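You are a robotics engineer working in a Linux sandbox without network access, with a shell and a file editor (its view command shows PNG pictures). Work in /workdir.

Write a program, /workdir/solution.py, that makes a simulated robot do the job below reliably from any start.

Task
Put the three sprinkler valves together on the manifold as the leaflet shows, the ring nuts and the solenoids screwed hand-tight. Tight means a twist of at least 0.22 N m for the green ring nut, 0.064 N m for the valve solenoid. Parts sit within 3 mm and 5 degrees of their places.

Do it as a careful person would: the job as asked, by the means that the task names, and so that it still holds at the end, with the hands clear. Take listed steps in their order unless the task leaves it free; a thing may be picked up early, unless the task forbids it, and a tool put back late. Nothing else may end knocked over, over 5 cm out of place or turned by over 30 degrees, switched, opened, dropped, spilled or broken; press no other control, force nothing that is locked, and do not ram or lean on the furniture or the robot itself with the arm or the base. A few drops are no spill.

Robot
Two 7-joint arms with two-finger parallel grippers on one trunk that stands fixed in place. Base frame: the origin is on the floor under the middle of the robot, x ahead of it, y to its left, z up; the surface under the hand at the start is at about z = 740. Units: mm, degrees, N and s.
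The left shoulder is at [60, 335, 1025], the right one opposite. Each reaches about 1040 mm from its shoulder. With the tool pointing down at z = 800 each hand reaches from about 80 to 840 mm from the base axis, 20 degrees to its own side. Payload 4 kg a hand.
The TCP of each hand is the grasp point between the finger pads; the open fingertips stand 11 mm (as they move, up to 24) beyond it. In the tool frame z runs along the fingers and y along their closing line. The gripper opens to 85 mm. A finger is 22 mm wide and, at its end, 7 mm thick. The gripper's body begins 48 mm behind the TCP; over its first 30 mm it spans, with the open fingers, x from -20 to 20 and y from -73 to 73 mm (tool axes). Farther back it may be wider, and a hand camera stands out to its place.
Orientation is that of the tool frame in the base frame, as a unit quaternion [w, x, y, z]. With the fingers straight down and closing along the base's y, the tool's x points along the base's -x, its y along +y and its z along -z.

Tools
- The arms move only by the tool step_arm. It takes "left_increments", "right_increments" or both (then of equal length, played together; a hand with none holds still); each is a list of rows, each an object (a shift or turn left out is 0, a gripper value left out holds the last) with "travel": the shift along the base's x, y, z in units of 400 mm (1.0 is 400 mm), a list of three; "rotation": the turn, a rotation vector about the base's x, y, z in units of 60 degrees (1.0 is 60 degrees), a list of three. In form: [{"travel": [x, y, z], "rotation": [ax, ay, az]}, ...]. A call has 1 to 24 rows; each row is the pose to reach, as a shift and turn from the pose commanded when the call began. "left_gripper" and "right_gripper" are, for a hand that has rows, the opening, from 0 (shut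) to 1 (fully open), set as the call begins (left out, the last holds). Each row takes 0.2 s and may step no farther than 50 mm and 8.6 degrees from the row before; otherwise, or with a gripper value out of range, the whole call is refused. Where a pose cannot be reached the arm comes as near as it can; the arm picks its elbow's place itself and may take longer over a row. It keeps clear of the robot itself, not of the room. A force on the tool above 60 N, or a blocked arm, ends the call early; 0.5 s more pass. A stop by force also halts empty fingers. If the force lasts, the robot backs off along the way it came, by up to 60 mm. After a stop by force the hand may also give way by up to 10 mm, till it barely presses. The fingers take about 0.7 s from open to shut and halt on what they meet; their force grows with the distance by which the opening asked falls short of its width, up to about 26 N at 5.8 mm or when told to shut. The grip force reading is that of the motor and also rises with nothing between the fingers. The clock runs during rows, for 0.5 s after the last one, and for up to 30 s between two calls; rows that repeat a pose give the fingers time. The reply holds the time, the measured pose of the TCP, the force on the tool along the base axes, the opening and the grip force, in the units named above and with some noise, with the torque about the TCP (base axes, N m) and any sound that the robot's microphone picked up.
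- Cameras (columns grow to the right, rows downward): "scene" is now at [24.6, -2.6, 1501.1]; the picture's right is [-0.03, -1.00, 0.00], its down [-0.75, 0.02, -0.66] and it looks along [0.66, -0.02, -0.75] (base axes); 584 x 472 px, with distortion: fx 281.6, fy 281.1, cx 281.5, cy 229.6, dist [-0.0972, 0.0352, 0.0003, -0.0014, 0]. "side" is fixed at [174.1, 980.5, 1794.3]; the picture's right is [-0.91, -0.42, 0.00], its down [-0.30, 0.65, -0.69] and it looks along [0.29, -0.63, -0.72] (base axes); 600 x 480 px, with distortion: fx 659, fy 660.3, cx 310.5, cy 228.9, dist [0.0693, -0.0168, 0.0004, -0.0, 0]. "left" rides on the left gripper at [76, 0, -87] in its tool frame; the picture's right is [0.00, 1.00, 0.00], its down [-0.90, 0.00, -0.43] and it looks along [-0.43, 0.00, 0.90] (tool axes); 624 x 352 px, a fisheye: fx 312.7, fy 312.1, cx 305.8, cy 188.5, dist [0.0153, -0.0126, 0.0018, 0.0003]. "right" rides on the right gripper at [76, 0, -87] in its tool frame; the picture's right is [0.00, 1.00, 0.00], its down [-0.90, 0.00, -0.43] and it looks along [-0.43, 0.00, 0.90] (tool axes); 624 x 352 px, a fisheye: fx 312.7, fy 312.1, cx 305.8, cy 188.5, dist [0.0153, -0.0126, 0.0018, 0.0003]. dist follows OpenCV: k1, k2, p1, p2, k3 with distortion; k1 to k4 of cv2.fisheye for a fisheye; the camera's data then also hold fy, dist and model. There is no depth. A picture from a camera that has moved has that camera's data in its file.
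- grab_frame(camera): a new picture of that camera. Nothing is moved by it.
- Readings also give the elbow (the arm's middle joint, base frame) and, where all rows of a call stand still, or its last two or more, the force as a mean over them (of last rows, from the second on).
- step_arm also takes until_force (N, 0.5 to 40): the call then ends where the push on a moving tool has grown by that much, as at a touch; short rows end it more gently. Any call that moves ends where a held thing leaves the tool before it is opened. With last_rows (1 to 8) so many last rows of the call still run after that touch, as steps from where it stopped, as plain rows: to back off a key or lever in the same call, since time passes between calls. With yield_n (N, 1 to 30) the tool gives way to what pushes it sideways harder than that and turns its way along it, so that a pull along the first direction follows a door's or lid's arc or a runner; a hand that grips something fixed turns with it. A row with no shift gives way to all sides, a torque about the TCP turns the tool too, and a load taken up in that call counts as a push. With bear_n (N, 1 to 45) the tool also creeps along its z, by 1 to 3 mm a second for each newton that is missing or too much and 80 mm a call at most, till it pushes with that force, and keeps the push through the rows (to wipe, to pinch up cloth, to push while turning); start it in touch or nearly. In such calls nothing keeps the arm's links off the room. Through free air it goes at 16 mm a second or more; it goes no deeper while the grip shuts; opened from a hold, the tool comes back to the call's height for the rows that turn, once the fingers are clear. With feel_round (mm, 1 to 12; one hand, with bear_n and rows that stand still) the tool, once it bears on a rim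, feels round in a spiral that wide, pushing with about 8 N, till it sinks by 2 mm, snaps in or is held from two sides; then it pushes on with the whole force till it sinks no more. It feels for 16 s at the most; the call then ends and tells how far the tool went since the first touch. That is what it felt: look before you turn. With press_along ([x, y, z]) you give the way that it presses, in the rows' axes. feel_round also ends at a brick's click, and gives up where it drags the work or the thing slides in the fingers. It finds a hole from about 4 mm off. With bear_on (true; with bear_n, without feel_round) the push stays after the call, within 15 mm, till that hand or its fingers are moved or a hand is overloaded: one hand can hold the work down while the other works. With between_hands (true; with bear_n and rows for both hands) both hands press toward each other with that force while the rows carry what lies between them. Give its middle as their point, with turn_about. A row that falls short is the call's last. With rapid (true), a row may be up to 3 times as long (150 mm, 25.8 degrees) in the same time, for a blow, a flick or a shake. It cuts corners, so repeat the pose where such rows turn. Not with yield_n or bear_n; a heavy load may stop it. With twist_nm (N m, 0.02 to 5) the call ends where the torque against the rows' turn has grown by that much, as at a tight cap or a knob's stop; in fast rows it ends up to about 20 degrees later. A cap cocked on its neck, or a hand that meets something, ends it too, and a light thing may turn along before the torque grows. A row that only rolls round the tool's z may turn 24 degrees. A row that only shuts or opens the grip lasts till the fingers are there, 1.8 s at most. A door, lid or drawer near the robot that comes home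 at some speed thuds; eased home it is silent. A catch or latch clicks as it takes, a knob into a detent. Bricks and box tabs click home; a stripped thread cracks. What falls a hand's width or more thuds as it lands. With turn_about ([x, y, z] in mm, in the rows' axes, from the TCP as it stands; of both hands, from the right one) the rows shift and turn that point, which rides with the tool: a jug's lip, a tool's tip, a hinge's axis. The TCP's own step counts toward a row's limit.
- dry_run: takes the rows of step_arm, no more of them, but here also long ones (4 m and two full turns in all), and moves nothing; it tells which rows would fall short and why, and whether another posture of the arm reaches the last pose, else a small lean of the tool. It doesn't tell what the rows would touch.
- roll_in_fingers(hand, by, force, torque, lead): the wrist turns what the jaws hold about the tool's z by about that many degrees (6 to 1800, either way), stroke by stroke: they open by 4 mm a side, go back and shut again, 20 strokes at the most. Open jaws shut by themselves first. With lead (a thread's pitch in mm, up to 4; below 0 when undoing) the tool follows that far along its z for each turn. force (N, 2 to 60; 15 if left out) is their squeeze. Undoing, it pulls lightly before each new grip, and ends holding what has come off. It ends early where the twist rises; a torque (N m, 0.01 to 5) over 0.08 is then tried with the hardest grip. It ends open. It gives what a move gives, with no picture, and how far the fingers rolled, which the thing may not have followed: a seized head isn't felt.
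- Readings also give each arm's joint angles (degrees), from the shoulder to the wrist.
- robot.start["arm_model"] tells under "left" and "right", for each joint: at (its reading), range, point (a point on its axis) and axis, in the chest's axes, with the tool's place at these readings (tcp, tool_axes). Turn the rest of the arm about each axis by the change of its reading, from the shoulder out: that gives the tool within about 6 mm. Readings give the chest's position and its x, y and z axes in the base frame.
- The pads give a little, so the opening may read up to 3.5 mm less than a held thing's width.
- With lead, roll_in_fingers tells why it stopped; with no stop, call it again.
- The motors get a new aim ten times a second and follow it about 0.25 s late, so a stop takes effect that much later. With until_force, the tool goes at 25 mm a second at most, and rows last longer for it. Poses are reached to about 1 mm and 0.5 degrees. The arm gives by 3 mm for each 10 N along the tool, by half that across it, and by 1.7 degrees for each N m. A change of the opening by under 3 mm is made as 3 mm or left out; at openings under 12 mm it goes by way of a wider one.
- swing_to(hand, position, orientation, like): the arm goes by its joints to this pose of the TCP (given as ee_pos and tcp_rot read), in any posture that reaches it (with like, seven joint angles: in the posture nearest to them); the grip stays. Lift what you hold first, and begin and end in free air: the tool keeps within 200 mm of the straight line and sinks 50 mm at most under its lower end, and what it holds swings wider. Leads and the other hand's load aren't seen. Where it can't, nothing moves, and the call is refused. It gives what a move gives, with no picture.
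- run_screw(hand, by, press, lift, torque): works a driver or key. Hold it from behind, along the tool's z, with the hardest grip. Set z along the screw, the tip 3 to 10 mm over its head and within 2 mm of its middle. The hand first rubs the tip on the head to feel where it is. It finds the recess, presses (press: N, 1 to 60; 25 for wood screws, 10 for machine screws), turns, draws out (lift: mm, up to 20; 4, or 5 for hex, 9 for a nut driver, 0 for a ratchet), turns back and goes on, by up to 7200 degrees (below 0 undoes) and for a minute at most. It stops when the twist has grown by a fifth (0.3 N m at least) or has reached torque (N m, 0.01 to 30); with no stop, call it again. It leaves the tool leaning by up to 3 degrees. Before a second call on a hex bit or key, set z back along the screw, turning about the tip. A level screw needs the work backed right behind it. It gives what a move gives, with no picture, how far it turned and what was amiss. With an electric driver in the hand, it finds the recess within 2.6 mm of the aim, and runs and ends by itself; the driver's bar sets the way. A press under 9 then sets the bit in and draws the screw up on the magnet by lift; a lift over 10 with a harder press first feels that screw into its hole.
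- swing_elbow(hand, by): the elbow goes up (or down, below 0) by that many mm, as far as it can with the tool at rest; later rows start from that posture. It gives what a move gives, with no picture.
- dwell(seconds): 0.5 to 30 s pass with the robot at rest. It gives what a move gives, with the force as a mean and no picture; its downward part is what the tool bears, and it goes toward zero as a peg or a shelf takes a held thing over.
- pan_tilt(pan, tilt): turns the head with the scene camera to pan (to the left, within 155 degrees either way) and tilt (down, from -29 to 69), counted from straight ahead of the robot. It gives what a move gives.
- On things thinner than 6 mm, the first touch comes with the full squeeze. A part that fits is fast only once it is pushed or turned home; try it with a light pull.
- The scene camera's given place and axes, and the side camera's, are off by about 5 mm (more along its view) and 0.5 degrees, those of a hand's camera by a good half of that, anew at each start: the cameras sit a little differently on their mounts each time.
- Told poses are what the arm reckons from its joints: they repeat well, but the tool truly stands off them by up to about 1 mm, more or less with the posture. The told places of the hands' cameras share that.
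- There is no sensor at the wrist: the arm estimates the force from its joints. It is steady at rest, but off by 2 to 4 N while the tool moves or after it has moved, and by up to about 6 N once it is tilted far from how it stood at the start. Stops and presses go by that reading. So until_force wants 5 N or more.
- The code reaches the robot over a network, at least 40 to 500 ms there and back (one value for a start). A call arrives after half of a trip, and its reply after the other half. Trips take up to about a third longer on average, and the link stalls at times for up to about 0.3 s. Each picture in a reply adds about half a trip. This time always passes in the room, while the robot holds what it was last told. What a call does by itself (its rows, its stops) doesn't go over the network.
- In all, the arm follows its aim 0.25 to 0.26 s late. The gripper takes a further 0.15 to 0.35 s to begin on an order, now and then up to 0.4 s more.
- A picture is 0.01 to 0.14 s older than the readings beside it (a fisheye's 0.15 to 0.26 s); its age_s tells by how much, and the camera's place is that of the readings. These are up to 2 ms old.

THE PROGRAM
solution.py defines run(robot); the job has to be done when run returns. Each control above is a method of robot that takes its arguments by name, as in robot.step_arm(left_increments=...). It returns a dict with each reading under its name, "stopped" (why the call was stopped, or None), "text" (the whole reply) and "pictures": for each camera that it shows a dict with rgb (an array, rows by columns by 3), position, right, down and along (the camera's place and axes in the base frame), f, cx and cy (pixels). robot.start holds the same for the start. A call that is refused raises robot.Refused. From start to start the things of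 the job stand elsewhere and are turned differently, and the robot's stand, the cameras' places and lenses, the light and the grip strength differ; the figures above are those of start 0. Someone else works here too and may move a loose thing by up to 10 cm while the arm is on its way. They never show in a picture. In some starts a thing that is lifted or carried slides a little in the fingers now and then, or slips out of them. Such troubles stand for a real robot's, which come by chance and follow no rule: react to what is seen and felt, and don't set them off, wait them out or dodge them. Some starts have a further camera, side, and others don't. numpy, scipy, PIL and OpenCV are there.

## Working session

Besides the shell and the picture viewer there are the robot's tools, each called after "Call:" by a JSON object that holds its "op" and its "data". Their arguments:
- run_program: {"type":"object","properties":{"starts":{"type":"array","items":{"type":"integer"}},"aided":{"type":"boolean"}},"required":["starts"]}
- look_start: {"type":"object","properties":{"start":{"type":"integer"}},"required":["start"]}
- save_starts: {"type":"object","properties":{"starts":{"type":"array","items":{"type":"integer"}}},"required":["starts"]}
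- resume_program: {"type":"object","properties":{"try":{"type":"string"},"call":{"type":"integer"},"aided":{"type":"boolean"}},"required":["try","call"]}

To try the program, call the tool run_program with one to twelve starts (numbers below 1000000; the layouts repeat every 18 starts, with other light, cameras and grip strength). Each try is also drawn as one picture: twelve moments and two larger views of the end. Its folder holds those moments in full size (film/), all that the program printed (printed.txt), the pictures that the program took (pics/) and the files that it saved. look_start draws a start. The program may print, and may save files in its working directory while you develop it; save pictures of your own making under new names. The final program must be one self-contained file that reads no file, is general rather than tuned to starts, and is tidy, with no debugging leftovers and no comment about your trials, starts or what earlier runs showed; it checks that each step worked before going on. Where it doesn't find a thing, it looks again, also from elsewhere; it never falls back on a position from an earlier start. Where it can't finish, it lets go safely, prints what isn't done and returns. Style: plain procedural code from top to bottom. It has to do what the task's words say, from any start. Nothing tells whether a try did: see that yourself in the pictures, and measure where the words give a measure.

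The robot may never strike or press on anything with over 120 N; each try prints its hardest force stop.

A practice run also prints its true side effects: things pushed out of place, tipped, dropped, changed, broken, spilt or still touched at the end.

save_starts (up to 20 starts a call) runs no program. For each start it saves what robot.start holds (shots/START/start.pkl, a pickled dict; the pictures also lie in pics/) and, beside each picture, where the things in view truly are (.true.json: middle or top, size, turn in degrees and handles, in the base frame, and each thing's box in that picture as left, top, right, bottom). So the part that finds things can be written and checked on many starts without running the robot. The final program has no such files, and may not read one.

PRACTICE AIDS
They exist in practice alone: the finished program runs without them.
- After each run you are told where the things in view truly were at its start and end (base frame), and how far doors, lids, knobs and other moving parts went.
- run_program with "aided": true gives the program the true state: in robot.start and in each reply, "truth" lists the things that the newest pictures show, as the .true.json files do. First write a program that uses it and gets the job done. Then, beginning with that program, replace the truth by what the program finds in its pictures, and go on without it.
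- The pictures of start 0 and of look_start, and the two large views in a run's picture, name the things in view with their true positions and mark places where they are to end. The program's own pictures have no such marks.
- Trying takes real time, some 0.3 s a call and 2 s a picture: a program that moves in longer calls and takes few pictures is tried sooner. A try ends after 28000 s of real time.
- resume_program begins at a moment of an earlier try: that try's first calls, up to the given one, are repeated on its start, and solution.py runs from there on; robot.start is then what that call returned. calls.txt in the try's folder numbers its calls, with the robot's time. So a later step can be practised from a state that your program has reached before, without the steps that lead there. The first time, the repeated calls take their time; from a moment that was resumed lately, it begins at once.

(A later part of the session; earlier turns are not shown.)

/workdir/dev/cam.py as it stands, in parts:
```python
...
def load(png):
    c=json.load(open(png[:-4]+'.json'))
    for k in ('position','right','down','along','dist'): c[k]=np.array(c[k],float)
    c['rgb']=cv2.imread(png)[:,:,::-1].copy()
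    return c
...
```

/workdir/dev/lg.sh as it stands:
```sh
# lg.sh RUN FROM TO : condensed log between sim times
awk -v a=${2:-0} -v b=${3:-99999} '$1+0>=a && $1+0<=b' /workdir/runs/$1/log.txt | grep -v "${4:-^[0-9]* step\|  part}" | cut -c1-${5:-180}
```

```bash
cd /workdir; cat src/e_look.py; cat src/y_dbg.py; grep TROUBLE runs/029_*/log.txt | cut -c1-200 | grep -v "start150\|start153"
```

```text
# ---------------------------------------------------------------- looking

def look(hand):
    """A picture from a hand's camera, with its colours read and the fingers masked."""
    reply = world["robot"].grab_frame(camera=hand)
    world["truth"] = reply.get("truth")  #dbg
    picture = reply["pictures"][hand]
    view = {"rgb": np.asarray(picture["rgb"]), "position": np.array(picture["position"], float),
            "axes": np.array([picture["right"], picture["down"], picture["along"]], float), "dist": list(picture["dist"]),
            "focal": np.array([picture["f"], picture["fy"]]), "centre": np.array([picture["cx"], picture["cy"]])}
    view = remounted(view, world["mount"].get(hand, np.zeros(6)))
    view["open"] = np.pad(np.ones(np.array(view["rgb"].shape[:2]) - 6, np.float32), 3)
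    position, frame = tool(hand)
    for points in hand_blocks(round(opening(hand)))[:6]:
        hide(view, "open", position + points @ frame.T)
    if hand not in world["table colour"]:
        world["table colour"][hand] = table_colour(view["rgb"])
    read_colours(view, world["table colour"][hand])
    keep_view(hand, view)  #dbg
    return view


def mark_ground(view, area, solids):
    """Masks the pixels in which an area of the map shows, past these solids, unless something lies on it."""
    rows, columns = np.indices(view["open"].shape)
    view["ground"] = view["open"] * (area > 0)[cell_of(on_plane(view, np.dstack([columns, rows]), view["floor"]))]
    for points in solids:
        hide(view, "ground", points)


def wooden_top(floor):
    """The map's cells in which the holder's top or the manifold's board lies open, given its height."""
    return solid_heights(fixtures(), np.zeros(MAP_SIZE)) == floor


def on_wood(view, floor):
    """The view with the wooden top at this height taken for the table."""
    seen, top = {**view, "floor": floor}, wooden_top(floor)
    solids = [points for points in fixtures() if points[:, 2].max() > HOLDER_TOP]
    solids += [np.array([on_fixture("holder", hole + x, y, HOLDER_TOP) for x in (-7, 7) for y in (-7, 7)]) for hole in HOLES]
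    mark_ground(seen, top, solids)
    if seen["ground"].sum() > 300:
        usual = np.median(view["tint"][seen["ground"] > 0], axis=0)
        wood = np.clip(2 - 3 * np.linalg.norm(view["tint"] - usual, axis=-1) / np.linalg.norm(usual), 0, 1)
        seen["gain"] = {name: gain - wood * (gain + np.float32(full_gain(name))) for name, gain in view["gain"].items()}
        seen["bare"] = np.maximum(view["bare"], wood)
        mark_ground(seen, grown(top, 24), solids)
    return seen


def find_on_table(view):
    """The parts on the table; those that may have fallen are also sought right beside the others."""
    found = find_parts(view, STACK)
    if world["upset"]:
        rest = {**view, "ground": view["ground"].copy()}
        for part in found:
            hide(rest, "ground", hull_points(part["kind"], part["at"], part["axis"]))
        found += [{**part, "free": 0.7} for part in find_parts(rest, STACK) if part["kind"] in world["upset"]]
    return [part for part in found if world["room"][cell_of(part["at"])] < TABLE + (30 if fallen(part) else 60)]


def missing(kind):
    """Whether the valves need more parts of a kind than are known to be on the table."""
    known = sum(part["kind"] == kind and part["floor"] == TABLE for part in world["parts"])
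    return known < sum(count <= STACK.index(kind) for count in world["built"])


def find_on_wood(view):
    """Missing parts that have fallen on the holder or on the manifold's board."""
    kinds = [kind for kind in world["upset"] if missing(kind)]
    found = [part for floor in (HOLDER_TOP, BOARD[2]) if kinds for part in find_parts(on_wood(view, floor), kinds)]
    return [{**part, "free": 0.7} for part in found if wooden_top(part["floor"])[cell_of(part["at"])] and part["range"] < 500]


def remember(part):
    world["parts"] = [known for known in world["parts"] if apart(known["at"], part["at"]) >= 26] + [part]


def note_parts(view):
    """Brings the list of loose parts up to date with a picture; gives those that it shows."""
    def trust(part):
        return part["shown"] ** 4 / max(part["range"], 260)

    def gone(part):
        there = match_part(view, part["kind"], part["at"], part["axis"], grid(0, 1))
        return there["shown"] > 0.9 and there["bare"] > 0.85 and there["range"] < 1.2 * max(part["range"], 400)

    mark_ground(view, shrunk(world["top"], 6), fixtures())
    world["parts"], found = [part for part in world["parts"] if not gone(part)], []
    for find in (find_on_table, find_on_wood):
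        for part in find(view):
            if all(apart(part["at"], known["at"]) > 25 for known in found):
                found.append(part)
                if all(1.1 * trust(part) > trust(known) for known in world["parts"] if apart(known["at"], part["at"]) < 26):
                    remember(part)
    world["parts"] = [part for part in world["parts"] if part["floor"] == TABLE or missing(part["kind"])]
    return found


def note_table(views, covered):
    """Adds the bare table in these views, and what lies under the things in 'covered', to the map of the room."""
    for view in views:
        pixels = project(view, map_places())
        steep = unit(view["position"] - map_places())[..., 2] > 0.45
        world["bare"] |= steep & in_sight(view, pixels) & (sample(view["bare"], pixels) > 0.75)
    for points in covered:
        world["bare"] |= grown(footprint(points), 14) > 0
    world["room"], world["top"] = room_heights()


def survey():
    """Looks over the whole table with both hands, from other angles each time."""
    views, skew = [], (0, 35, -35)[world["surveys"] % 3]
    world["surveys"] += 1
    if world["surveys"] > 1:
        park("left")
    stations = {"right": ((380, -220, 0), (620, -170, -22)),
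                "left": ((400, 130, 0), (600, 130, -22), (620, 440, -22), (400, 470, 0))}
    for hand, places in stations.items():
        for x, y, tilt in places:
            travel(hand, np.array([x, y, 1060, facing(hand, (x, y), 180 + skew), tilt]), 85)
            views.append(look(hand))
        if hand == "right":
            park(hand)
    for name, turn in (("manifold", 360), ("holder", 180)):
        rough = find_fixture(views, name, (550, 100), 480, 4, range(0, turn, 4))
        best = find_fixture(views, name, rough["at"], 200, 2, rough["yaw"] + np.arange(-5, 5.1))
        log("fixture", name, rough, best)  #dbg
        if best["fit"] > 0.45 and (name not in world or apart(best["at"], world[name]["at"]) > 6):
            world[name] = best
        elif name not in world:
            raise RuntimeError(f"the {name} was not found")
    note_table(views, fixtures())
    for part in world["parts"]:
        part["range"] = 700.0
    for view in views:
        note_parts(view)
    note_table([], [hull_points(part["kind"], part["at"], part["axis"]) for part in world["parts"] if part["free"] > 0.85])
    log_parts()  #dbg


def overlook(hand, place, height, roll):
    """A clear pose from which a hand's camera has a place in the upper middle of its picture."""
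    heights, points = grown(height_map(hand), 10), hand_points(opening(hand), world["held"])
    poses = [np.array([*(place + tool_frame(yaw, tilt) @ [0.27 * (back + 87) - 76, 0, -back]), yaw, tilt])
             for back in (height, height + 40) for yaw in (facing(hand, place, roll), facing(hand, place, 180))
             for tilt in (0, -10, 10, -20, 20, -30)]
    clear = [pose for pose in poses if headroom(heights, points, pose) > 10]
    if not clear:
        raise RuntimeError("no room to look")
    return next((pose for pose in clear if can_reach(hand, pose)), pulled_in(hand, clear[0]))


def look_around(hand, place):
    """Looks from high up for parts that have moved away from a place."""
    travel(hand, overlook(hand, at_height(place, TABLE), 270, 180), 85)
    note_parts(look(hand))
    log_parts()  #dbg


def calibrate(hand):
    """Finds how a hand's camera really sits, from the holder's edges as seen at several rolls of the wrist."""
    def place(values, view):
        return remounted(view, values[3:]), at_height(values, HOLDER_TOP), turned(values[2])

    views, middle = [], on_fixture("holder", 0, 0, HOLDER_TOP)
    for roll, height in ((180, 220), (120, 120), (50, 170), (235, 130), (305, 170)):
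        travel(hand, overlook(hand, middle, height, roll), 85)
        views.append(look(hand))
    rough = find_fixture(views, "holder", middle, 230, 2, world["holder"]["yaw"] + np.arange(-30, 30.1, 1.5))
    values, share = fit_edges("holder", views, place, [*rough["at"][:2], rough["yaw"], *np.zeros(6)], (12, 9, 6, 4, 3, 2, 2))
    log("holder", values, share)  #dbg
    if share < 0.45:
        survey()
        raise RuntimeError("the holder is not where it was seen")
    world["holder"], world["mount"][hand] = {"at": at_height(values, 0), "yaw": values[2]}, values[3:]


def guide(valve):
    """What a valve shows to centre its next part on."""
    return ("valve", "diaphragm", "valve", "bonnet", "bonnet", "solenoid")[world["built"][valve]]


def measure_on_valve(view, valve, kind, within):
    """Measures something seated in a valve; gives its middle, or None if it isn't there."""
    middle, _, share = measure(view, kind, valve_place(valve, SEAT[kind] + length(kind) / 2), UP, within)
    log("on valve", valve, kind, middle, middle - valve_place(valve, middle[2]), "share", share)  #dbg
    return middle if share > 0.25 else None


def locate_manifold(hand):
    """Measures where the manifold stands, from one picture of all of it."""
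    roll = (world["manifold"]["yaw"] + 90 - facing(hand, valve_place(1, 0), 0) - 90) % 180 + 90
    travel(hand, overlook(hand, on_fixture("manifold", 0, 10, TABLE + 50), 210, roll))
    view = look(hand)
    rough = find_fixture([view], "manifold", world["manifold"]["at"], 280, 2, world["manifold"]["yaw"] + np.arange(-30, 30.1, 1.5))
    log("manifold", rough)  #dbg
    if rough["fit"] < 0.4:
        raise RuntimeError("the manifold is not where it was seen")
    world["manifold"] = rough
    found = {valve: measure_on_valve(view, valve, guide(valve), 8) for valve in range(3)}
    found = {valve: at_height(middle, 0) for valve, middle in found.items() if middle is not None}
    if len(found) > 1:
        first, last = min(found), max(found)
        row = (found[last] - found[first]) / (last - first)
        if abs(np.linalg.norm(row) - VALVE_PITCH) < 2.5:
            world["manifold"] = {"at": found[first] + (1 - first) * row, "yaw": bearing(row)}


def measure_held(view, doubted):
    """Hides the held part in a view; where it is doubted, first measures how far it has slid in the fingers."""
    held = world["held"]
    position, frame = tool(held["hand"])
    middle, axis, shift = position + frame @ held["taken at"], frame @ held["axis"], np.zeros(3)
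    if doubted:
        shift, _ = best_shift(view, held["kind"], middle, frame_along(axis, frame[:, 1]), np.arange(-6, 6.1, 0.4)[:, None] * axis)
    held["at"] = held["taken at"] + shift @ frame
    log("held", held["kind"], "shift", -shift[2], truth_held())  #dbg
    hide(view, "open", hull_points(held["kind"], middle + shift, axis))


import pickle, os  #dbg
np.set_printoptions(precision=1, suppress=True, linewidth=220)  #dbg
def fmt(a):  #dbg
    if isinstance(a, (float, np.floating)): return f"{a:.2f}"  #dbg
    if isinstance(a, dict): return "{" + ", ".join(f"{k}: {fmt(v)}" for k, v in a.items()) + "}"  #dbg
    if isinstance(a, (tuple, list)): return "(" + ", ".join(fmt(v) for v in a) + ")"  #dbg
    if isinstance(a, np.ndarray) and a.ndim == 1 and len(a) and abs(a).max() < 12: return np.array2string(a, precision=2)  #dbg
    return str(a)  #dbg
def log(*a):  #dbg
    with open("log.txt", "a") as f: print(f"{world['reply']['clock']:.0f}", *[fmt(x) for x in a], file=f)  #dbg
def notes():  #dbg
    r = world["reply"]  #dbg
    return " | ".join(l for l in r["text"].split("\n") if l and not l.startswith(("left_", "right_", "chest", "head", "clock", "left joints allow", "right joints allow", "stopped")))[:300]  #dbg
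def log_parts():  #dbg
    for p in sorted(world["parts"], key=lambda p: p["kind"]): log("  part", p["kind"], p["at"], round(bearing(p["axis"])), round(p["axis"][2], 2), "like", p["likeness"], "range", round(p["range"]))  #dbg
def keep_view(hand, view):  #dbg
    world["nview"] = n = world.get("nview", 0) + 1  #dbg
    d = {k: view[k] for k in ("position", "axes", "dist", "focal", "centre")}  #dbg
    d.update(png=cv2.imencode(".png", view["rgb"][..., ::-1])[1], hand=hand, tool=tool(hand), width=float(reading(hand, "grip_width")), table=world["table colour"][hand], mount=world["mount"].get(hand))  #dbg
    d["truth"] = world.get("truth"); d["clock"] = world["reply"]["clock"]  #dbg
    d["world"] = {k: world.get(k) for k in ("manifold", "holder", "parts", "held", "built")}  #dbg
    pickle.dump(d, open(f"view{n:03d}.pkl", "wb")); log("VIEW", n, hand)  #dbg
def keep_world(name):  #dbg
    pickle.dump({k: v for k, v in world.items() if k != "robot"}, open(name + ".pkl", "wb"))  #dbg
def truth_near(kind, at):  #dbg
    T = [t for t in world.get("truth") or [] if t["name"].endswith(kind)]  #dbg
    if not T: return ""  #dbg
    t = min(T, key=lambda t: np.linalg.norm(t["centre"] - at))  #dbg
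    return f"TRUTH d={fmt(np.array(t['centre']) - at)} tilt {t['tilt']}"  #dbg
def truth_held():  #dbg
    h = world["held"]; p, f = tool(h["hand"])  #dbg
    T = [t for t in world.get("truth") or [] if t["name"].endswith(h["kind"])]  #dbg
    if not T: return ""  #dbg
    t = min(T, key=lambda t: np.linalg.norm(t["centre"] - p))  #dbg
    return f"TRUTH in tool d={fmt((np.array(t['centre']) - p) @ f - h['at'])} tilt {t['tilt']}"  #dbg
runs/029_start144/log.txt:183 TROUBLE the fingers missed the bonnet
runs/029_start144/log.txt:320 TROUBLE no clear way for the left hand
runs/029_start144/log.txt:567 TROUBLE the solenoid is not where it was seen
runs/029_start144/log.txt:752 TROUBLE the diaphragm is not where it was seen
runs/029_start146/log.txt:479 TROUBLE the solenoid is not where it was seen
runs/029_start146/log.txt:555 TROUBLE the solenoid is not where it was seen
runs/029_start147/log.txt:874 TROUBLE no clear way for the left hand
runs/029_start148/log.txt:386 TROUBLE the solenoid slipped out of the fingers
runs/029_start148/log.txt:638 TROUBLE the diaphragm slipped out of the fingers
runs/029_start148/log.txt:907 TROUBLE the fingers missed the spring
runs/029_start148/log.txt:921 TROUBLE the spring is not where it was seen
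runs/029_start148/log.txt:944 TROUBLE the spring slipped out of the fingers
runs/029_start148/log.txt:1504 TROUBLE the solenoid slipped out of the fingers
runs/029_start148/log.txt:1550 TROUBLE the solenoid slipped out of the fingers
runs/029_start149/log.txt:564 TROUBLE the diaphragm slipped out of the fingers
runs/029_start149/log.txt:768 TROUBLE the spring slipped out of the fingers
runs/029_start152/log.txt:109 TROUBLE the fingers missed the diaphragm
```

```bash
cd /workdir; for r in 150 153; do echo == $r; grep -n "TROUBLE" runs/029_start$r/log.txt | head -2; done; bash dev/lg.sh 029_start150 150 215 "VIEW\|part " 260 | head -70
```

```text
== 150
118:166 TROUBLE no clear way for the left hand
161:213 TROUBLE no clear way for the left hand
== 153
66:99 TROUBLE the fingers missed the diaphragm
209:364 TROUBLE no clear way for the right hand
150 step left 22 {} [ 562.5  159.4  866.8 -195.1    0.2] w 17.30 F [ 1.3 -0.4  0.9]  
151 step left 4 {} [ 563.5  160.2  866.9 -195.1   -0.1] w 17.30 F [ 0.7 -0.3  0.3]  
151 held spring shift -0.00 TRUTH in tool d=[ 0.45  0.03 -1.4 ] tilt 0
151 on valve 0 diaphragm [601.8 149.5 800. ] [0.29 0.08 0.  ] share 0.65
154 step left 6 {} [ 601.2  149.5  858.6 -195.1   -0.1] w 17.30 F [ 1.4 -0.1  0.6]  
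155 step left 6 {} [ 602.   149.   849.2 -194.5   -0. ] w 17.30 F [0.9 0.6 0.5]  
158 step left 17 {until_force: 7} [ 601.5  149.3  842.  -195.1    0.3] w 17.30 F [ 0.8  0.8 -0.2] stopped in row 8 (left hand): the force on the tool changed by as much as was asked; the commanded pose now lies on the row's line, as far along as the tool got 
160 step left 13 {until_force: 7} [ 602.5  149.6  829.9 -195.1   -0. ] w 17.30 F [0.7 0.1 2.5] stopped in row 10 (left hand): the force on the tool changed by as much as was asked; the commanded pose now lies on the row's line, as far along as the tool got 
160 lowered [601.8 149.5 808. ] short -1.40 lateral [0.73 0.13]
162 step left 4 {left_gripper: 0.31} [ 602.5  149.5  830.1 -195.1   -0. ] w 26.30 F [ 0.5 -0.1  1.7]  
164 step left 6 {} [ 602.4  149.4  860.1 -195.1   -0. ] w 26.30 F [-0.3  0.2  0.3]  
166 step left 9 {} [ 569.4  158.7  886.4 -195.1   -0. ] w 26.30 F [0.9 0.9 0.3]  
166 on valve 0 spring [603.3 149.6 808. ] [1.49 0.09 0.  ] share 0.55
166 presence spring 0.78
166 ===== build bonnet 0
166 CHOICE bonnet [552.3   1.  756.5] left [552.3   1.  775.8 150.    0. ] True 0.00
166 DRY (row 8: joint 1 at its end (1 is at the shoulder); short by 15.0 mm and 2.0 degrees; another posture of the arm reaches the last pose) 12 [170.2 -47.3 131.2  82.1  36.7  67.3 -29.1] [ 526.7   15.8  841.5 -210.     0. ] (579.32, 0.00, 57.50, 184.37, 131
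166 DRY (row 9: joint 1 at its end (1 is at the shoulder); short by 15.0 mm and 2.0 degrees; another posture of the arm reaches the last pose) 13 [170.2 -47.3 131.2  82.1  36.7  67.3 -29.1] [ 526.7   15.8  841.5 -210.     0. ] (579.32, 0.00, 57.50, 184.37, 131
166 DRY (row 9: joint 1 at its end (1 is at the shoulder); short by 17.0 mm and 2.0 degrees; another posture of the arm reaches the last pose) 14 [170.2 -47.3 131.2  82.1  36.7  67.3 -29.1] [ 526.7   15.8  841.5 -210.     0. ] (579.32, 0.00, 57.50, 184.37, 131
166 DRY (row 10: joint 1 at its end (1 is at the shoulder); short by 18.0 mm and 2.0 degrees; another posture of the arm reaches the last pose) 15 [170.2 -47.3 131.2  82.1  36.7  67.3 -29.1] [ 526.7   15.8  841.5 -210.     0. ] (579.32, 0.00, 57.50, 184.37, 13
166 DRY (row 9: joint 1 at its end (1 is at the shoulder); short by 21.0 mm and 2.0 degrees; another posture of the arm reaches the last pose) 15 [170.2 -47.3 131.2  82.1  36.7  67.3 -29.1] [ 526.7   15.8  841.5 -210.     0. ] (579.32, 0.00, 57.50, 184.37, 131
166 DRY (row 10: joint 1 at its end (1 is at the shoulder); short by 21.0 mm and 2.0 degrees; another posture of the arm reaches the last pose) 16 [170.2 -47.3 131.2  82.1  36.7  67.3 -29.1] [ 526.7   15.8  841.5 -210.     0. ] (579.32, 0.00, 57.50, 184.37, 13
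166 DRY (row 11: joint 1 at its end (1 is at the shoulder); short by 23.0 mm and 2.0 degrees; another posture of the arm reaches the last pose) 18 [170.2 -47.3 131.2  82.1  36.7  67.3 -29.1] [ 526.7   15.8  841.5 -210.     0. ] (579.32, 0.00, 57.50, 184.37, 13
166 DRY (row 10: joint 1 at its end (1 is at the shoulder); short by 4.0 mm and 0.0 degrees; another posture of the arm reaches the last pose) 18 [170.2 -47.3 131.2  82.1  36.7  67.3 -29.1] [ 526.7   15.8  841.5 -210.     0. ] (579.32, 0.00, 57.50, 184.37, 131
166 TROUBLE no clear way for the left hand
166 ===== build bonnet 0
166 CHOICE bonnet [392.5  75.4 756.5] left [392.5  75.4 775.8 150.    0. ] True 0.01
177 step left 17 {left_gripper: 0.62} [ 366.8   90.2  841.9 -210.1    0.1] w 53.30 F [ 1.5 -0.3 -0.2]  
177 elbow left [ 338.   338.  1340.9] 1396.93
178   guess bonnet [391.6  76.4 756.5] lean 0.00 share 0.70 fit 312.70
178   guess bonnet [390.6  78.3 758.1] lean 114.00 share 0.34 fit 105.29
178   guess bonnet [394.7  76.7 756.5] lean 180.00 share 0.28 fit 99.70
178 measured bonnet [391.6  76.4 756.5] lean 0.00 0.00 like 0.94 TRUTH d=[-0.58  0.6  -0.5 ] tilt 0
178 GRASP bonnet left [391.6  76.4 775.8 150.    0. ] True cost 0.00 opening 52.90
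178 elbow left [ 338.   338.  1340.9] 1396.99
183 step left 8 {left_gripper: 0.62} [ 391.4   75.5  817.8 -210.    -0. ] w 53.30 F [0.7 0.3 0.7]  
183 elbow left [ 382.   341.  1296.2] 1377.20
189 step left 23 {until_force: 7} [ 391.2   77.2  775.3 -210.    -0. ] w 53.30 F [ 1.3 -1.1  0.6]  
191 step left 4 {left_gripper: 0.00} [ 391.3   77.1  775.4 -210.    -0. ] w 32.80 F [ 1.3 -1.   0.7]  
193 step left 6 {} [ 391.6   77.4  805.3 -210.    -0. ] w 32.80 F [ 0.6 -0.7  0.1]  
193 elbow left [ 404.1  352.7 1266. ] 1371.57
198 step left 17 {} [ 562.3  160.   874.  -194.9    0.2] w 32.80 F [-0.4  0.4  0. ]  
198 elbow left [ 395.1  411.9 1266. ] 1350.58
200 held bonnet shift -0.00 TRUTH in tool d=[-0.82 -0.03 -0.5 ] tilt 1
200 on valve 0 valve [602.4 149.1 795.4] [ 0.56 -0.38  0.  ] share 0.46
202 step left 6 {} [ 601.8  149.5  864.9 -194.9   -0.3] w 32.80 F [-0.6 -0.2  0.2]  
203 step left 5 {} [ 602.   149.4  856.4 -194.9    0. ] w 32.80 F [ 0.7 -0.8  0.4]  
207 step left 18 {until_force: 7} [ 601.5  149.1  835.3 -194.9    0.1] w 32.80 F [0.2 0.6 0.4] stopped in row 15 (left hand): the force on the tool changed by as much as was asked; the commanded pose now lies on the row's line, as far along as the tool got 
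207 lowered [602.4 149.1 816.5] short -0.10 lateral [-0.28 -0.13]
209 step left 4 {left_gripper: 0.55} [ 601.5  149.   835.3 -194.9    0.1] w 47.50 F [ 0.5  0.3 -0.1]  
211 step left 6 {} [ 601.3  148.9  865.3 -194.9    0. ] w 47.50 F [ 0.2 -0.4 -0.6]  
213 step left 9 {} [ 570.3  157.1  903.5 -195.1   -0. ] w 47.50 F [ 0.9 -0.8 -0.7]  
213 on valve 0 bonnet [602.4 148.6 816.5] [-0.   -0.46  0.  ] share 0.70
213 presence bonnet 0.60
213 ===== build nut 0
213 CHOICE nut [619.9 -84.8 749. ] left [619.9 -84.8 763.7 150.    0. ] True 0.01
213 DRY (row 7: joint 1 at its end (1 is at the shoulder); short by 21.0 mm and 1.0 degrees; another posture of the arm reaches the last pose) 16 [170.1 -46.3 130.4  80.5  35.7  69.5 -28.3] [ 594.3  -70.   834.  -210.     0. ] (680.87, 0.00, 74.21, 187.16, 122
213 DRY (row 8: joint 1 at its end (1 is at the shoulder); short by 22.0 mm and 1.0 degrees; another posture of the arm reaches the last pose) 17 [170.1 -46.3 130.4  80.5  35.7  69.5 -28.3] [ 594.3  -70.   834.  -210.     0. ] (680.87, 0.00, 74.21, 187.16, 122
213 DRY (row 8: joint 1 at its end (1 is at the shoulder); short by 23.0 mm and 2.0 degrees; another posture of the arm reaches the last pose) 18 [170.1 -46.3 130.4  80.5  35.7  69.5 -28.3] [ 594.3  -70.   834.  -210.     0. ] (680.87, 0.00, 74.21, 187.16, 122
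213 DRY (row 8: joint 1 at its end (1 is at the shoulder); short by 3.0 mm and 0.0 degrees; another posture of the arm reaches the last pose) 19 [170.1 -46.3 130.4  80.5  35.7  69.5 -28.3] [ 594.3  -70.   834.  -210.     0. ] (680.87, 0.00, 74.21, 187.16, 1228
213 DRY (row 7: joint 1 at its end (1 is at the shoulder); short by 6.0 mm and 0.0 degrees; another posture of the arm reaches the last pose) 19 [170.1 -46.3 130.4  80.5  35.7  69.5 -28.3] [ 594.3  -70.   834.  -210.     0. ] (680.87, 0.00, 74.21, 187.16, 1228
213 DRY (row 8: joint 1 at its end (1 is at the shoulder); short by 6.0 mm and 0.0 degrees; another posture of the arm reaches the last pose) 20 [170.1 -46.3 130.4  80.5  35.7  69.5 -28.3] [ 594.3  -70.   834.  -210.     0. ] (680.87, 0.00, 74.21, 187.16, 1228
213 DRY (row 9: joint 1 at its end (1 is at the shoulder); short by 9.0 mm and 1.0 degrees; another posture of the arm reaches the last pose) 22 [170.1 -46.3 130.4  80.5  35.7  69.5 -28.3] [ 594.3  -70.   834.  -210.     0. ] (680.87, 0.00, 74.21, 187.16, 1228
213 DRY (row 9: joint 1 at its end (1 is at the shoulder); short by 12.0 mm and 1.0 degrees; another posture of the arm reaches the last pose) 22 [170.1 -46.3 130.4  80.5  35.7  69.5 -28.3] [ 594.3  -70.   834.  -210.     0. ] (680.87, 0.00, 74.21, 187.16, 122
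213 TROUBLE no clear way for the left hand
213 ===== build nut 0
213 CHOICE nut [476.1 -21.5 749. ] left [476.1 -21.5 763.7 150.    0. ] True 0.02
213 DRY (row 9: joint 1 at its end (1 is at the shoulder); short by 19.0 mm and 1.0 degrees; another posture of the arm reaches the last pose) 15 [170.1 -46.3 130.4  80.5  35.7  69.5 -28.3] [ 450.5   -6.7  834.  -210.     0. ] (532.22, 0.00, 50.61, 191.19, 134
213 DRY (row 10: joint 1 at its end (1 is at the shoulder); short by 19.0 mm and 1.0 degrees; another posture of the arm reaches the last pose) 16 [170.1 -46.3 130.4  80.5  35.7  69.5 -28.3] [ 450.5   -6.7  834.  -210.     0. ] (532.22, 0.00, 50.61, 191.19, 13
213 DRY (row 10: joint 1 at its end (1 is at the shoulder); short by 20.0 mm and 2.0 degrees; another posture of the arm reaches the last pose) 17 [170.1 -46.3 130.4  80.5  35.7  69.5 -28.3] [ 450.5   -6.7  834.  -210.     0. ] (532.22, 0.00, 50.61, 191.19, 13
```

```bash
cd /workdir; grep -h "DRY" runs/029_*/log.txt | cut -c1-330 | awk '{$1=""; print}' | sort | uniq -c | sort -rn | head -40; ls runs/029_start150 | head; head -30 runs/029_start150/calls.txt | cut -c1-200
```

```text
     14  DRY (row 9: joint 1 at its end (1 is at the shoulder); short by 13.0 mm and 2.0 degrees; another posture of the arm reaches the last pose) 15 [154.8 -40.8 136.7 57.7 26.7 90.4 -13.8] [ 318.8 56.4 978. -123.5 0. ] (537.70, 0.00, 67.78, 180.00, 1406.24)
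     14  DRY (row 11: joint 1 at its end (1 is at the shoulder); short by 46.0 mm and 5.0 degrees; another posture of the arm reaches the last pose) 18 [154.8 -40.8 136.7 57.7 26.7 90.4 -13.8] [ 318.8 56.4 978. -123.5 0. ] (537.70, 0.00, 67.78, 180.00, 1406.24)
     14  DRY (row 11: joint 1 at its end (1 is at the shoulder); short by 45.0 mm and 5.0 degrees; another posture of the arm reaches the last pose) 17 [154.8 -40.8 136.7 57.7 26.7 90.4 -13.8] [ 318.8 56.4 978. -123.5 0. ] (537.70, 0.00, 67.78, 180.00, 1406.24)
     14  DRY (row 10: joint 1 at its end (1 is at the shoulder); short by 41.0 mm and 5.0 degrees; another posture of the arm reaches the last pose) 16 [154.8 -40.8 136.7 57.7 26.7 90.4 -13.8] [ 318.8 56.4 978. -123.5 0. ] (537.70, 0.00, 67.78, 180.00, 1406.24)
     14  DRY (row 10: joint 1 at its end (1 is at the shoulder); short by 35.0 mm and 4.0 degrees; another posture of the arm reaches the last pose) 18 [154.8 -40.8 136.7 57.7 26.7 90.4 -13.8] [ 318.8 56.4 978. -123.5 0. ] (537.70, 0.00, 67.78, 180.00, 1406.24)
     14  DRY (row 10: joint 1 at its end (1 is at the shoulder); short by 35.0 mm and 4.0 degrees; another posture of the arm reaches the last pose) 17 [154.8 -40.8 136.7 57.7 26.7 90.4 -13.8] [ 318.8 56.4 978. -123.5 0. ] (537.70, 0.00, 67.78, 180.00, 1406.24)
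     14  DRY (row 10: joint 1 at its end (1 is at the shoulder); short by 33.0 mm and 4.0 degrees; another posture of the arm reaches the last pose) 17 [154.8 -40.8 136.7 57.7 26.7 90.4 -13.8] [ 318.8 56.4 978. -123.5 0. ] (537.70, 0.00, 67.78, 180.00, 1406.24)
     14  DRY (row 10: joint 1 at its end (1 is at the shoulder); short by 11.0 mm and 1.0 degrees; another posture of the arm reaches the last pose) 16 [154.8 -40.8 136.7 57.7 26.7 90.4 -13.8] [ 318.8 56.4 978. -123.5 0. ] (537.70, 0.00, 67.78, 180.00, 1406.24)
      3  DRY (row 15: the arm would meet the other arm; short by 15.0 mm and 1.0 degrees; another posture of the arm reaches the last pose) 18 [-27.2 10.1 15.1 96.8 -2.7 73.5 3.8] [ 345.2 -170.4 834. -240. 0. ] (592.30, 0.00, 58.57, 180.56, 1307.23)
      2  DRY (row 15: the arm would meet the other arm; short by 9.0 mm and 1.0 degrees; another posture of the arm reaches the last pose) 19 [-27.2 10.1 15.1 96.8 -2.7 73.5 3.8] [ 345.2 -170.4 834. -240. 0. ] (592.30, 0.00, 58.57, 180.56, 1307.23)
      2  DRY (row 11: the arm would meet the other arm; short by 42.0 mm and 4.0 degrees; another posture of the arm reaches the last pose) 16 [ 5.5 25.4 -22. 105.2 11.7 51.7 42. ] [ 327.5 -297.6 841.5 -300. 0. ] (698.28, 0.00, 79.23, 127.08, 1209.66)
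      2  DRY (row 11: joint 1 at its end (1 is at the shoulder); short by 8.0 mm and 1.0 degrees; another posture of the arm reaches the last pose) 17 [100.8 -13. 135. 97.1 9.5 74.1 -6.7] [ 496.3 -95.4 834. -255. 0. ] (624.28, 0.00, 63.45, 149.61, 1283.83)
      2  DRY (row 11: joint 1 at its end (1 is at the shoulder); short by 6.0 mm and 1.0 degrees; another posture of the arm reaches the last pose) 18 [100.8 -13. 135. 97.1 9.5 74.1 -6.7] [ 496.3 -95.4 834. -255. 0. ] (624.28, 0.00, 63.45, 149.61, 1283.83)
      2  DRY (row 11: joint 1 at its end (1 is at the shoulder); short by 12.0 mm and 1.0 degrees; another posture of the arm reaches the last pose) 17 [100.8 -13. 135. 97.1 9.5 74.1 -6.7] [ 483.1 -103.1 834. -225. 0. ] (620.47, 0.00, 62.84, 181.00, 1286.83)
      2  DRY (row 11: joint 1 at its end (1 is at the shoulder); short by 10.0 mm and 1.0 degrees; another posture of the arm reaches the last pose) 18 [100.8 -13. 135. 97.1 9.5 74.1 -6.7] [ 483.1 -103.1 834. -225. 0. ] (620.47, 0.00, 62.84, 181.00, 1286.83)
      1  DRY (row 9: joint 1 at its end (1 is at the shoulder); short by 9.0 mm and 3.0 degrees; another posture of the arm reaches the last pose) 20 [170.1 -46.3 130.4 80.5 35.7 69.5 -28.3] [ 461.3 -47.1 834. -120. 0. ] (566.62, 0.00, 55.01, 283.59, 1323.55)
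      1  DRY (row 9: joint 1 at its end (1 is at the shoulder); short by 9.0 mm and 1.0 degrees; another posture of the arm reaches the last pose) 22 [170.1 -46.3 130.4 80.5 35.7 69.5 -28.3] [ 594.3 -70. 834. -210. 0. ] (680.87, 0.00, 74.21, 187.16, 1228.92)
      1  DRY (row 9: joint 1 at its end (1 is at the shoulder); short by 9.0 mm and 0.0 degrees; another posture of the arm reaches the last pose) 23 [170.1 -46.3 130.4 80.5 35.7 69.5 -28.3] [ 590.4 -84.8 834. -180. 0. ] (686.70, 0.00, 75.60, 218.36, 1221.61)
      1  DRY (row 9: joint 1 at its end (1 is at the shoulder); short by 8.0 mm and 1.0 degrees; another posture of the arm reaches the last pose) 17 [170.1 -46.3 130.4 80.5 35.7 69.5 -28.3] [ 450.5 -36.3 834. -150. 0. ] (551.67, 0.00, 53.05, 253.55, 1332.23)
      1  DRY (row 9: joint 1 at its end (1 is at the shoulder); short by 7.0 mm and 2.0 degrees; another posture of the arm reaches the last pose) 22 [170.1 -46.3 130.4 80.5 35.7 69.5 -28.3] [ 619.9 -55.2 834. -270. 0. ] (692.70, 0.00, 77.11, 124.88, 1213.56)
      1  DRY (row 9: joint 1 at its end (1 is at the shoulder); short by 7.0 mm and 2.0 degrees; another posture of the arm reaches the last pose) 19 [170.1 -46.3 130.4 80.5 35.7 69.5 -28.3] [ 461.3 -47.1 834. -120. 0. ] (566.62, 0.00, 55.01, 283.59, 1323.55)
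      1  DRY (row 9: joint 1 at its end (1 is at the shoulder); short by 6.0 mm and 2.0 degrees; another posture of the arm reaches the last pose) 18 [170.1 -46.3 130.4 80.5 35.7 69.5 -28.3] [ 461.3 -47.1 834. -120. 0. ] (566.62, 0.00, 55.01, 283.59, 1323.55)
      1  DRY (row 9: joint 1 at its end (1 is at the shoulder); short by 6.0 mm and 1.0 degrees; another posture of the arm reaches the last pose) 22 [170.1 -46.3 130.4 80.5 35.7 69.5 -28.3] [ 605.1 -59.2 834. -240. 0. ] (683.09, 0.00, 74.73, 155.87, 1226.19)
      1  DRY (row 9: joint 1 at its end (1 is at the shoulder); short by 6.0 mm and 0.0 degrees; another posture of the arm reaches the last pose) 23 [170.1 -46.3 130.4 80.5 35.7 69.5 -28.3] [ 590.4 -84.8 834. -180. 0. ] (686.70, 0.00, 75.60, 218.36, 1221.61)
      1  DRY (row 9: joint 1 at its end (1 is at the shoulder); short by 24.0 mm and 8.0 degrees; another posture of the arm reaches the last pose) 20 [170.1 -46.3 130.4 80.5 35.7 69.5 -28.3] [ 619.9 -55.2 834. -270. 0. ] (692.70, 0.00, 77.11, 124.88, 1213.56)
      1  DRY (row 9: joint 1 at its end (1 is at the shoulder); short by 24.0 mm and 1.0 degrees; another posture of the arm reaches the last pose) 21 [170.1 -46.3 130.4 80.5 35.7 69.5 -28.3] [ 590.4 -84.8 834. -180. 0. ] (686.70, 0.00, 75.60, 218.36, 1221.61)
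      1  DRY (row 9: joint 1 at its end (1 is at the shoulder); short by 23.0 mm and 8.0 degrees; another posture of the arm reaches the last pose) 19 [170.1 -46.3 130.4 80.5 35.7 69.5 -28.3] [ 619.9 -55.2 834. -270. 0. ] (692.70, 0.00, 77.11, 124.88, 1213.56)
      1  DRY (row 9: joint 1 at its end (1 is at the shoulder); short by 23.0 mm and 7.0 degrees; another posture of the arm reaches the last pose) 17 [170.1 -46.3 130.4 80.5 35.7 69.5 -28.3] [ 461.3 -47.1 834. -120. 0. ] (566.62, 0.00, 55.01, 283.59, 1323.55)
      1  DRY (row 9: joint 1 at its end (1 is at the shoulder); short by 22.0 mm and 5.0 degrees; another posture of the arm reaches the last pose) 19 [170.1 -46.3 130.4 80.5 35.7 69.5 -28.3] [ 605.1 -59.2 834. -240. 0. ] (683.09, 0.00, 74.73, 155.87, 1226.19)
      1  DRY (row 9: joint 1 at its end (1 is at the shoulder); short by 21.0 mm and 4.0 degrees; another posture of the arm reaches the last pose) 22 [170.1 -46.3 130.4 80.5 35.7 69.5 -28.3] [ 594.3 -99.6 834. -150. 0. ] (698.86, 0.00, 78.77, 249.12, 1204.65)
      1  DRY (row 9: joint 1 at its end (1 is at the shoulder); short by 21.0 mm and 2.0 degrees; another posture of the arm reaches the last pose) 15 [170.2 -47.3 131.2 82.1 36.7 67.3 -29.1] [ 526.7 15.8 841.5 -210. 0. ] (579.32, 0.00, 57.50, 184.37, 1319.72)
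      1  DRY (row 9: joint 1 at its end (1 is at the shoulder); short by 21.0 mm and 1.0 degrees; another posture of the arm reaches the last pose) 20 [170.1 -46.3 130.4 80.5 35.7 69.5 -28.3] [ 590.4 -84.8 834. -180. 0. ] (686.70, 0.00, 75.60, 218.36, 1221.61)
      1  DRY (row 9: joint 1 at its end (1 is at the shoulder); short by 19.0 mm and 1.0 degrees; another posture of the arm reaches the last pose) 15 [170.1 -46.3 130.4 80.5 35.7 69.5 -28.3] [ 450.5 -6.7 834. -210. 0. ] (532.22, 0.00, 50.61, 191.19, 1342.75)
      1  DRY (row 9: joint 1 at its end (1 is at the shoulder); short by 17.0 mm and 3.0 degrees; another posture of the arm reaches the last pose) 21 [170.1 -46.3 130.4 80.5 35.7 69.5 -28.3] [ 594.3 -99.6 834. -150. 0. ] (698.86, 0.00, 78.77, 249.12, 1204.65)
      1  DRY (row 9: joint 1 at its end (1 is at the shoulder); short by 17.0 mm and 2.0 degrees; another posture of the arm reaches the last pose) 14 [170.2 -47.3 131.2 82.1 36.7 67.3 -29.1] [ 526.7 15.8 841.5 -210. 0. ] (579.32, 0.00, 57.50, 184.37, 1319.72)
      1  DRY (row 9: joint 1 at its end (1 is at the shoulder); short by 16.0 mm and 1.0 degrees; another posture of the arm reaches the last pose) 18 [170.1 -46.3 130.4 80.5 35.7 69.5 -28.3] [ 446.5 -21.5 834. -180. 0. ] (538.98, 0.00, 51.45, 222.69, 1339.19)
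      1  DRY (row 9: joint 1 at its end (1 is at the shoulder); short by 15.0 mm and 2.0 degrees; another posture of the arm reaches the last pose) 13 [170.2 -47.3 131.2 82.1 36.7 67.3 -29.1] [ 526.7 15.8 841.5 -210. 0. ] (579.32, 0.00, 57.50, 184.37, 1319.72)
      1  DRY (row 9: joint 1 at its end (1 is at the shoulder); short by 12.0 mm and 2.0 degrees; another posture of the arm reaches the last pose) 19 [170.1 -46.3 130.4 80.5 35.7 69.5 -28.3] [ 450.5 -36.3 834. -150. 0. ] (551.67, 0.00, 53.05, 253.55, 1332.23)
      1  DRY (row 9: joint 1 at its end (1 is at the shoulder); short by 12.0 mm and 1.0 degrees; another posture of the arm reaches the last pose) 22 [170.1 -46.3 130.4 80.5 35.7 69.5 -28.3] [ 594.3 -70. 834. -210. 0. ] (680.87, 0.00, 74.21, 187.16, 1228.92)
      1  DRY (row 9: joint 1 at its end (1 is at the shoulder); short by 12.0 mm and 1.0 degrees; another posture of the arm reaches the last pose) 17 [170.1 -46.3 130.4 80.5 35.7 69.5 -28.3] [ 446.5 -21.5 834. -180. 0. ] (538.98, 0.00, 51.45, 222.69, 1339.19)
calls.txt
film.png
log.txt
printed.txt
solution.py
view001.pkl
view002.pkl
view003.pkl
view004.pkl
view005.pkl
1 0.1 s dry_run
2 0.3 s dry_run
3 5.3 s step_arm
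4 5.4 s dry_run
5 7.2 s step_arm
6 7.3 s grab_frame
7 7.5 s dry_run
8 7.6 s dry_run
9 11.4 s step_arm
10 11.5 s grab_frame
11 11.8 s dry_run
12 11.9 s dry_run
13 15.5 s step_arm
14 17.4 s swing_elbow
15 17.6 s dry_run
16 17.7 s dry_run
17 22.8 s step_arm
18 22.9 s dry_run
19 24.5 s step_arm
20 24.6 s grab_frame
21 24.8 s dry_run
22 24.9 s dry_run
23 28.5 s step_arm
24 28.6 s grab_frame
25 28.9 s dry_run
26 29.0 s dry_run
27 33.4 s step_arm
28 33.5 s grab_frame
29 33.8 s dry_run
30 33.9 s dry_run
```

```bash
cd /workdir; bash dev/lg.sh 029_start150 0 130 "VIEW\|part \|guess\|fixture" 170 | head -70; python3 - <<'E'
import pickle
s=pickle.load(open('shots/0/start.pkl','rb')) if __import__('os').path.exists('shots/0/start.pkl') else None
print(s.keys() if s else None)
if s:
    for h in ('left','right'):
        m=s['arm_model'][h]
        print(h, m if not isinstance(m,dict) else {k:v for k,v in m.items()})
E
```

```text
0 ===== survey
5 step right 22 {right_gripper: 1.00} [ 392.2 -215.4 1059.9 -145.9    0. ] w 85.30 F [ 0.9 -0.3 -0.3]  
7 step right 6 {right_gripper: 1.00} [ 380.  -220.1 1059.9 -160.2    0.1] w 85.30 F [ 0.   1.6 -0.3]  
11 step right 16 {right_gripper: 1.00} [ 620.6 -169.9 1060.  -163.4  -22. ] w 85.30 F [ 0.4 -2.6  2. ]  
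16 step right 15 {right_gripper: 1.00} [ 619.6 -370.3 1039.9 -183.3   -0.1] w 85.30 F [ 0.6 -0.1 -0.8]  
16 elbow left [ 210.9  489.1 1383.9] 1444.36
23 step left 22 {left_gripper: 1.00} [ 399.8  129.9 1101.3 -211.2    0.2] w 85.30 F [ 0.7 -0.2 -0.2]  
24 step left 5 {left_gripper: 1.00} [ 400.1  129.9 1059.9 -211.1   -0.2] w 85.30 F [ 1.1  0.  -0.3]  
28 step left 15 {left_gripper: 1.00} [ 599.8  130.  1059.9 -201.   -22. ] w 85.30 F [-0.5  1.  -0.3]  
33 step left 19 {left_gripper: 1.00} [ 620.7  439.7 1060.6 -169.5  -21.9] w 85.30 F [ 0.9  0.1 -1.7]  
38 step left 16 {left_gripper: 1.00} [ 399.2  470.  1059.1 -158.2   -0.2] w 85.30 F [ 0.9  0.5 -0.8]  
38 ===== build diaphragm 0
49 step left 17 {left_gripper: 1.00} [ 400.7  294.8  978.7 -186.8    0.1] w 85.30 F [0.6 0.2 0.7]  
53 step left 18 {left_gripper: 1.00} [ 386.1  314.6  877.7 -246.5    0.1] w 85.30 F [ 1.8 -0.1  0. ]  
58 step left 18 {left_gripper: 1.00} [399.4 301.3 928.1  43.3   0. ] w 85.30 F [ 1.  -0.2  0. ]  
58 elbow left [ 228.   538.  1350.1] 1434.76
67 step left 22 {left_gripper: 1.00} [ 385.7  286.7  928.3 -168.5   -0.1] w 85.30 F [ 1.5 -0.7  0.5]  
70 step left 10 {left_gripper: 1.00} [ 382.4  282.4  887.4 -131.8    0.1] w 85.30 F [ 1.2  0.6 -1. ]  
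74 step left 17 {left_gripper: 1.00} [397.4 290.2 928.4 -61.6   0. ] w 85.30 F [-0.2 -0.3  0. ]  
74 holder [393.6 297.7  83.7  -0.2  -2.1   5.2   0.3   0.2  -1.2] 1.00
80 step left 22 {} [ 617.7  241.5  999.8 -192.9    0.3] w 85.30 F [0.5 0.5 0. ]  
80 elbow left [ 362.9  422.  1302.1] 1358.32
84 step left 4 {} [ 619.1  241.2  999.6 -193.2    0.1] w 85.30 F [ 1.5  1.3 -0.3]  
84 manifold {at: [624. 240.   0.], yaw: 75.50, fit: 0.77}
84 on valve 0 valve [602.3 148.5 795.4] [2.09 0.44 0.  ] share 0.43
84 on valve 1 valve [622.9 241.8 795.4] [-1.13  1.76  0.  ] share 0.70
84 on valve 2 valve [645.9 333.6 795.4] [-1.89  1.59  0.  ] share 0.63
84 CHOICE diaphragm [459.8 461.8 753. ] left [459.8 461.8 780.5 195.    0. ] True 0.00
92 step left 22 {left_gripper: 0.38} [ 430.8  454.   861.3 -164.9   -0.4] w 32.80 F [0.3 0.6 0.5]  
93 step left 3 {left_gripper: 0.38} [ 430.9  454.2  838.6 -164.9    0.2] w 32.80 F [-0.2 -0.2 -0.4]  
93 measured diaphragm [458.  461.2 753. ] lean 0.00 0.00 like 1.06 TRUTH d=[-1.03 -0.15  0.  ] tilt 0
93 GRASP diaphragm left [458.  461.2 780.5 195.    0. ] True cost 0.00 opening 32.10
97 step left 8 {left_gripper: 0.38} [ 458.2  461.4  822.3 -164.9    0.1] w 32.80 F [1.1 0.5 0.3]  
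102 step left 23 {until_force: 7} [ 458.7  461.1  780.4 -164.9   -0.2] w 32.80 F [1.1 0.  0.3]  
104 step left 4 {left_gripper: 0.00} [ 458.8  461.1  780.5 -164.9   -0.2] w 11.90 F [ 1.3 -0.2  0.4]  
106 step left 6 {} [ 458.7  461.8  810.3 -164.9   -0.2] w 11.90 F [ 0.7  0.  -0.4]  
111 step left 23 {} [ 563.9  158.5  868.2 -194.9   -0.1] w 11.90 F [1.6 0.2 1.2]  
111 held diaphragm shift -0.00 TRUTH in tool d=[-1.17  0.07 -0.3 ] tilt 0
111 on valve 0 valve [601.5 149.4 795.4] [-0.82  0.83  0.  ] share 0.57
113 step left 6 {} [ 602.5  149.2  859.6 -194.9   -0.1] w 11.90 F [ 0.2  0.4 -0.9]  
115 step left 6 {} [ 602.1  148.8  850.9 -195.5   -0.3] w 11.90 F [ 2.  -0.2  0.3]  
119 step left 20 {until_force: 7} [ 602.7  149.2  827.6 -195.1   -0.5] w 11.90 F [-0.2  0.1  0. ] stopped in row 17 (left hand): the force on the tool changed by as much 
119 lowered [601.5 149.4 800. ] short 0.10 lateral [0.49 0.01]
121 step left 4 {left_gripper: 0.21} [ 602.4  149.2  827.6 -195.1   -0.5] w 18.00 F [-1.4  0.1 -0.5]  
123 step left 6 {} [ 602.3  149.8  857.5 -195.1   -0.7] w 18.40 F [ 0.8  0.2 -0.7]  
125 step left 9 {} [ 568.7  157.4  883.1 -194.9    0.3] w 18.40 F [ 1.3  0.1 -0.1]  
125 on valve 0 diaphragm [601.9 149.6 800. ] [0.41 0.19 0.  ] share 0.71
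125 presence diaphragm 0.74
125 ===== build spring 0
125 CHOICE spring [726.7 504.7 749. ] left [726.7 504.7 772.4 195.    0. ] True 0.01
dict_keys(['stopped', 'text', 'clock', 'left_ee_pos', 'left_tcp_rot', 'left_wrist_force', 'left_ft_torque', 'left_grip_width', 'left_finger_force', 'left_joint angles', 'left_elbow', 'right_ee_pos', 'right_tcp_rot', 'right_wrist_force', 'right_ft_torque', 'right_grip_width', 'right_finger_force', 'right_joint angles', 'right_elbow', 'chest position', 'chest axes', 'head pan, tilt', 'pictures', 'arm_model'])
left {'at': [-1.42, 12.6, -29.42, 85.66, 6.22, 83.38, 151.8], 'range': [[-175.0, 175.0], [-126.0, 126.0], [-175.0, 175.0], [2.0, 145.0], [-175.0, 175.0], [-117.0, 117.0], [-175.0, 175.0]], 'point': [[60.0, 330.0, -128.4], [59.9, 335.4, 0.0], [105.6, 342.9, 205.3], [148.6, 338.4, 411.3], [328.2, 235.2, 387.9], [421.0, 185.4, 375.6], [420.8, 185.4, 208.1]], 'axis': [[0.0, 0.0, -1.0], [-0.0247, 0.9997, 0.0], [0.2181, 0.0054, 0.9759], [0.4576, 0.8827, -0.1072], [0.876, -0.4682, -0.1157], [0.4714, 0.8819, 0.0004], [-0.0003, 0.0006, -1.0]], 'slides': [False, False, False, False, False, False, False], 'tcp': [420.8, 185.4, 66.1], 'tool_axes': [[-1.0, -0.0013, 0.0003], [-0.0013, 1.0, 0.0006], [-0.0003, 0.0006, -1.0]]}
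right {'at': [-29.85, 29.25, -66.66, 80.74, 26.72, 86.97, 144.66], 'range': [[-175.0, 175.0], [-126.0, 126.0], [-175.0, 175.0], [2.0, 145.0], [-175.0, 175.0], [-117.0, 117.0], [-175.0, 175.0]], 'point': [[60.0, -330.0, -128.4], [57.3, -334.7, 0.0], [143.3, -391.4, 183.6], [229.3, -437.8, 370.0], [396.0, -312.8, 362.3], [482.3, -251.5, 356.9], [482.5, -251.2, 189.5]], 'axis': [[0.0, 0.0, 1.0], [0.4977, 0.8673, 0.0], [-0.4238, 0.2432, -0.8725], [-0.4977, 0.7423, 0.4487], [-0.8151, -0.5771, 0.0506], [-0.5778, 0.8162, -0.0005], [-0.0021, -0.0009, 1.0]], 'slides': [False, False, False, False, False, False, False], 'tcp': [482.8, -251.1, 47.4], 'tool_axes': [[-1.0, 0.0007, -0.0021], [0.0007, 1.0, 0.0009], [0.0021, 0.0009, -1.0]]}
```

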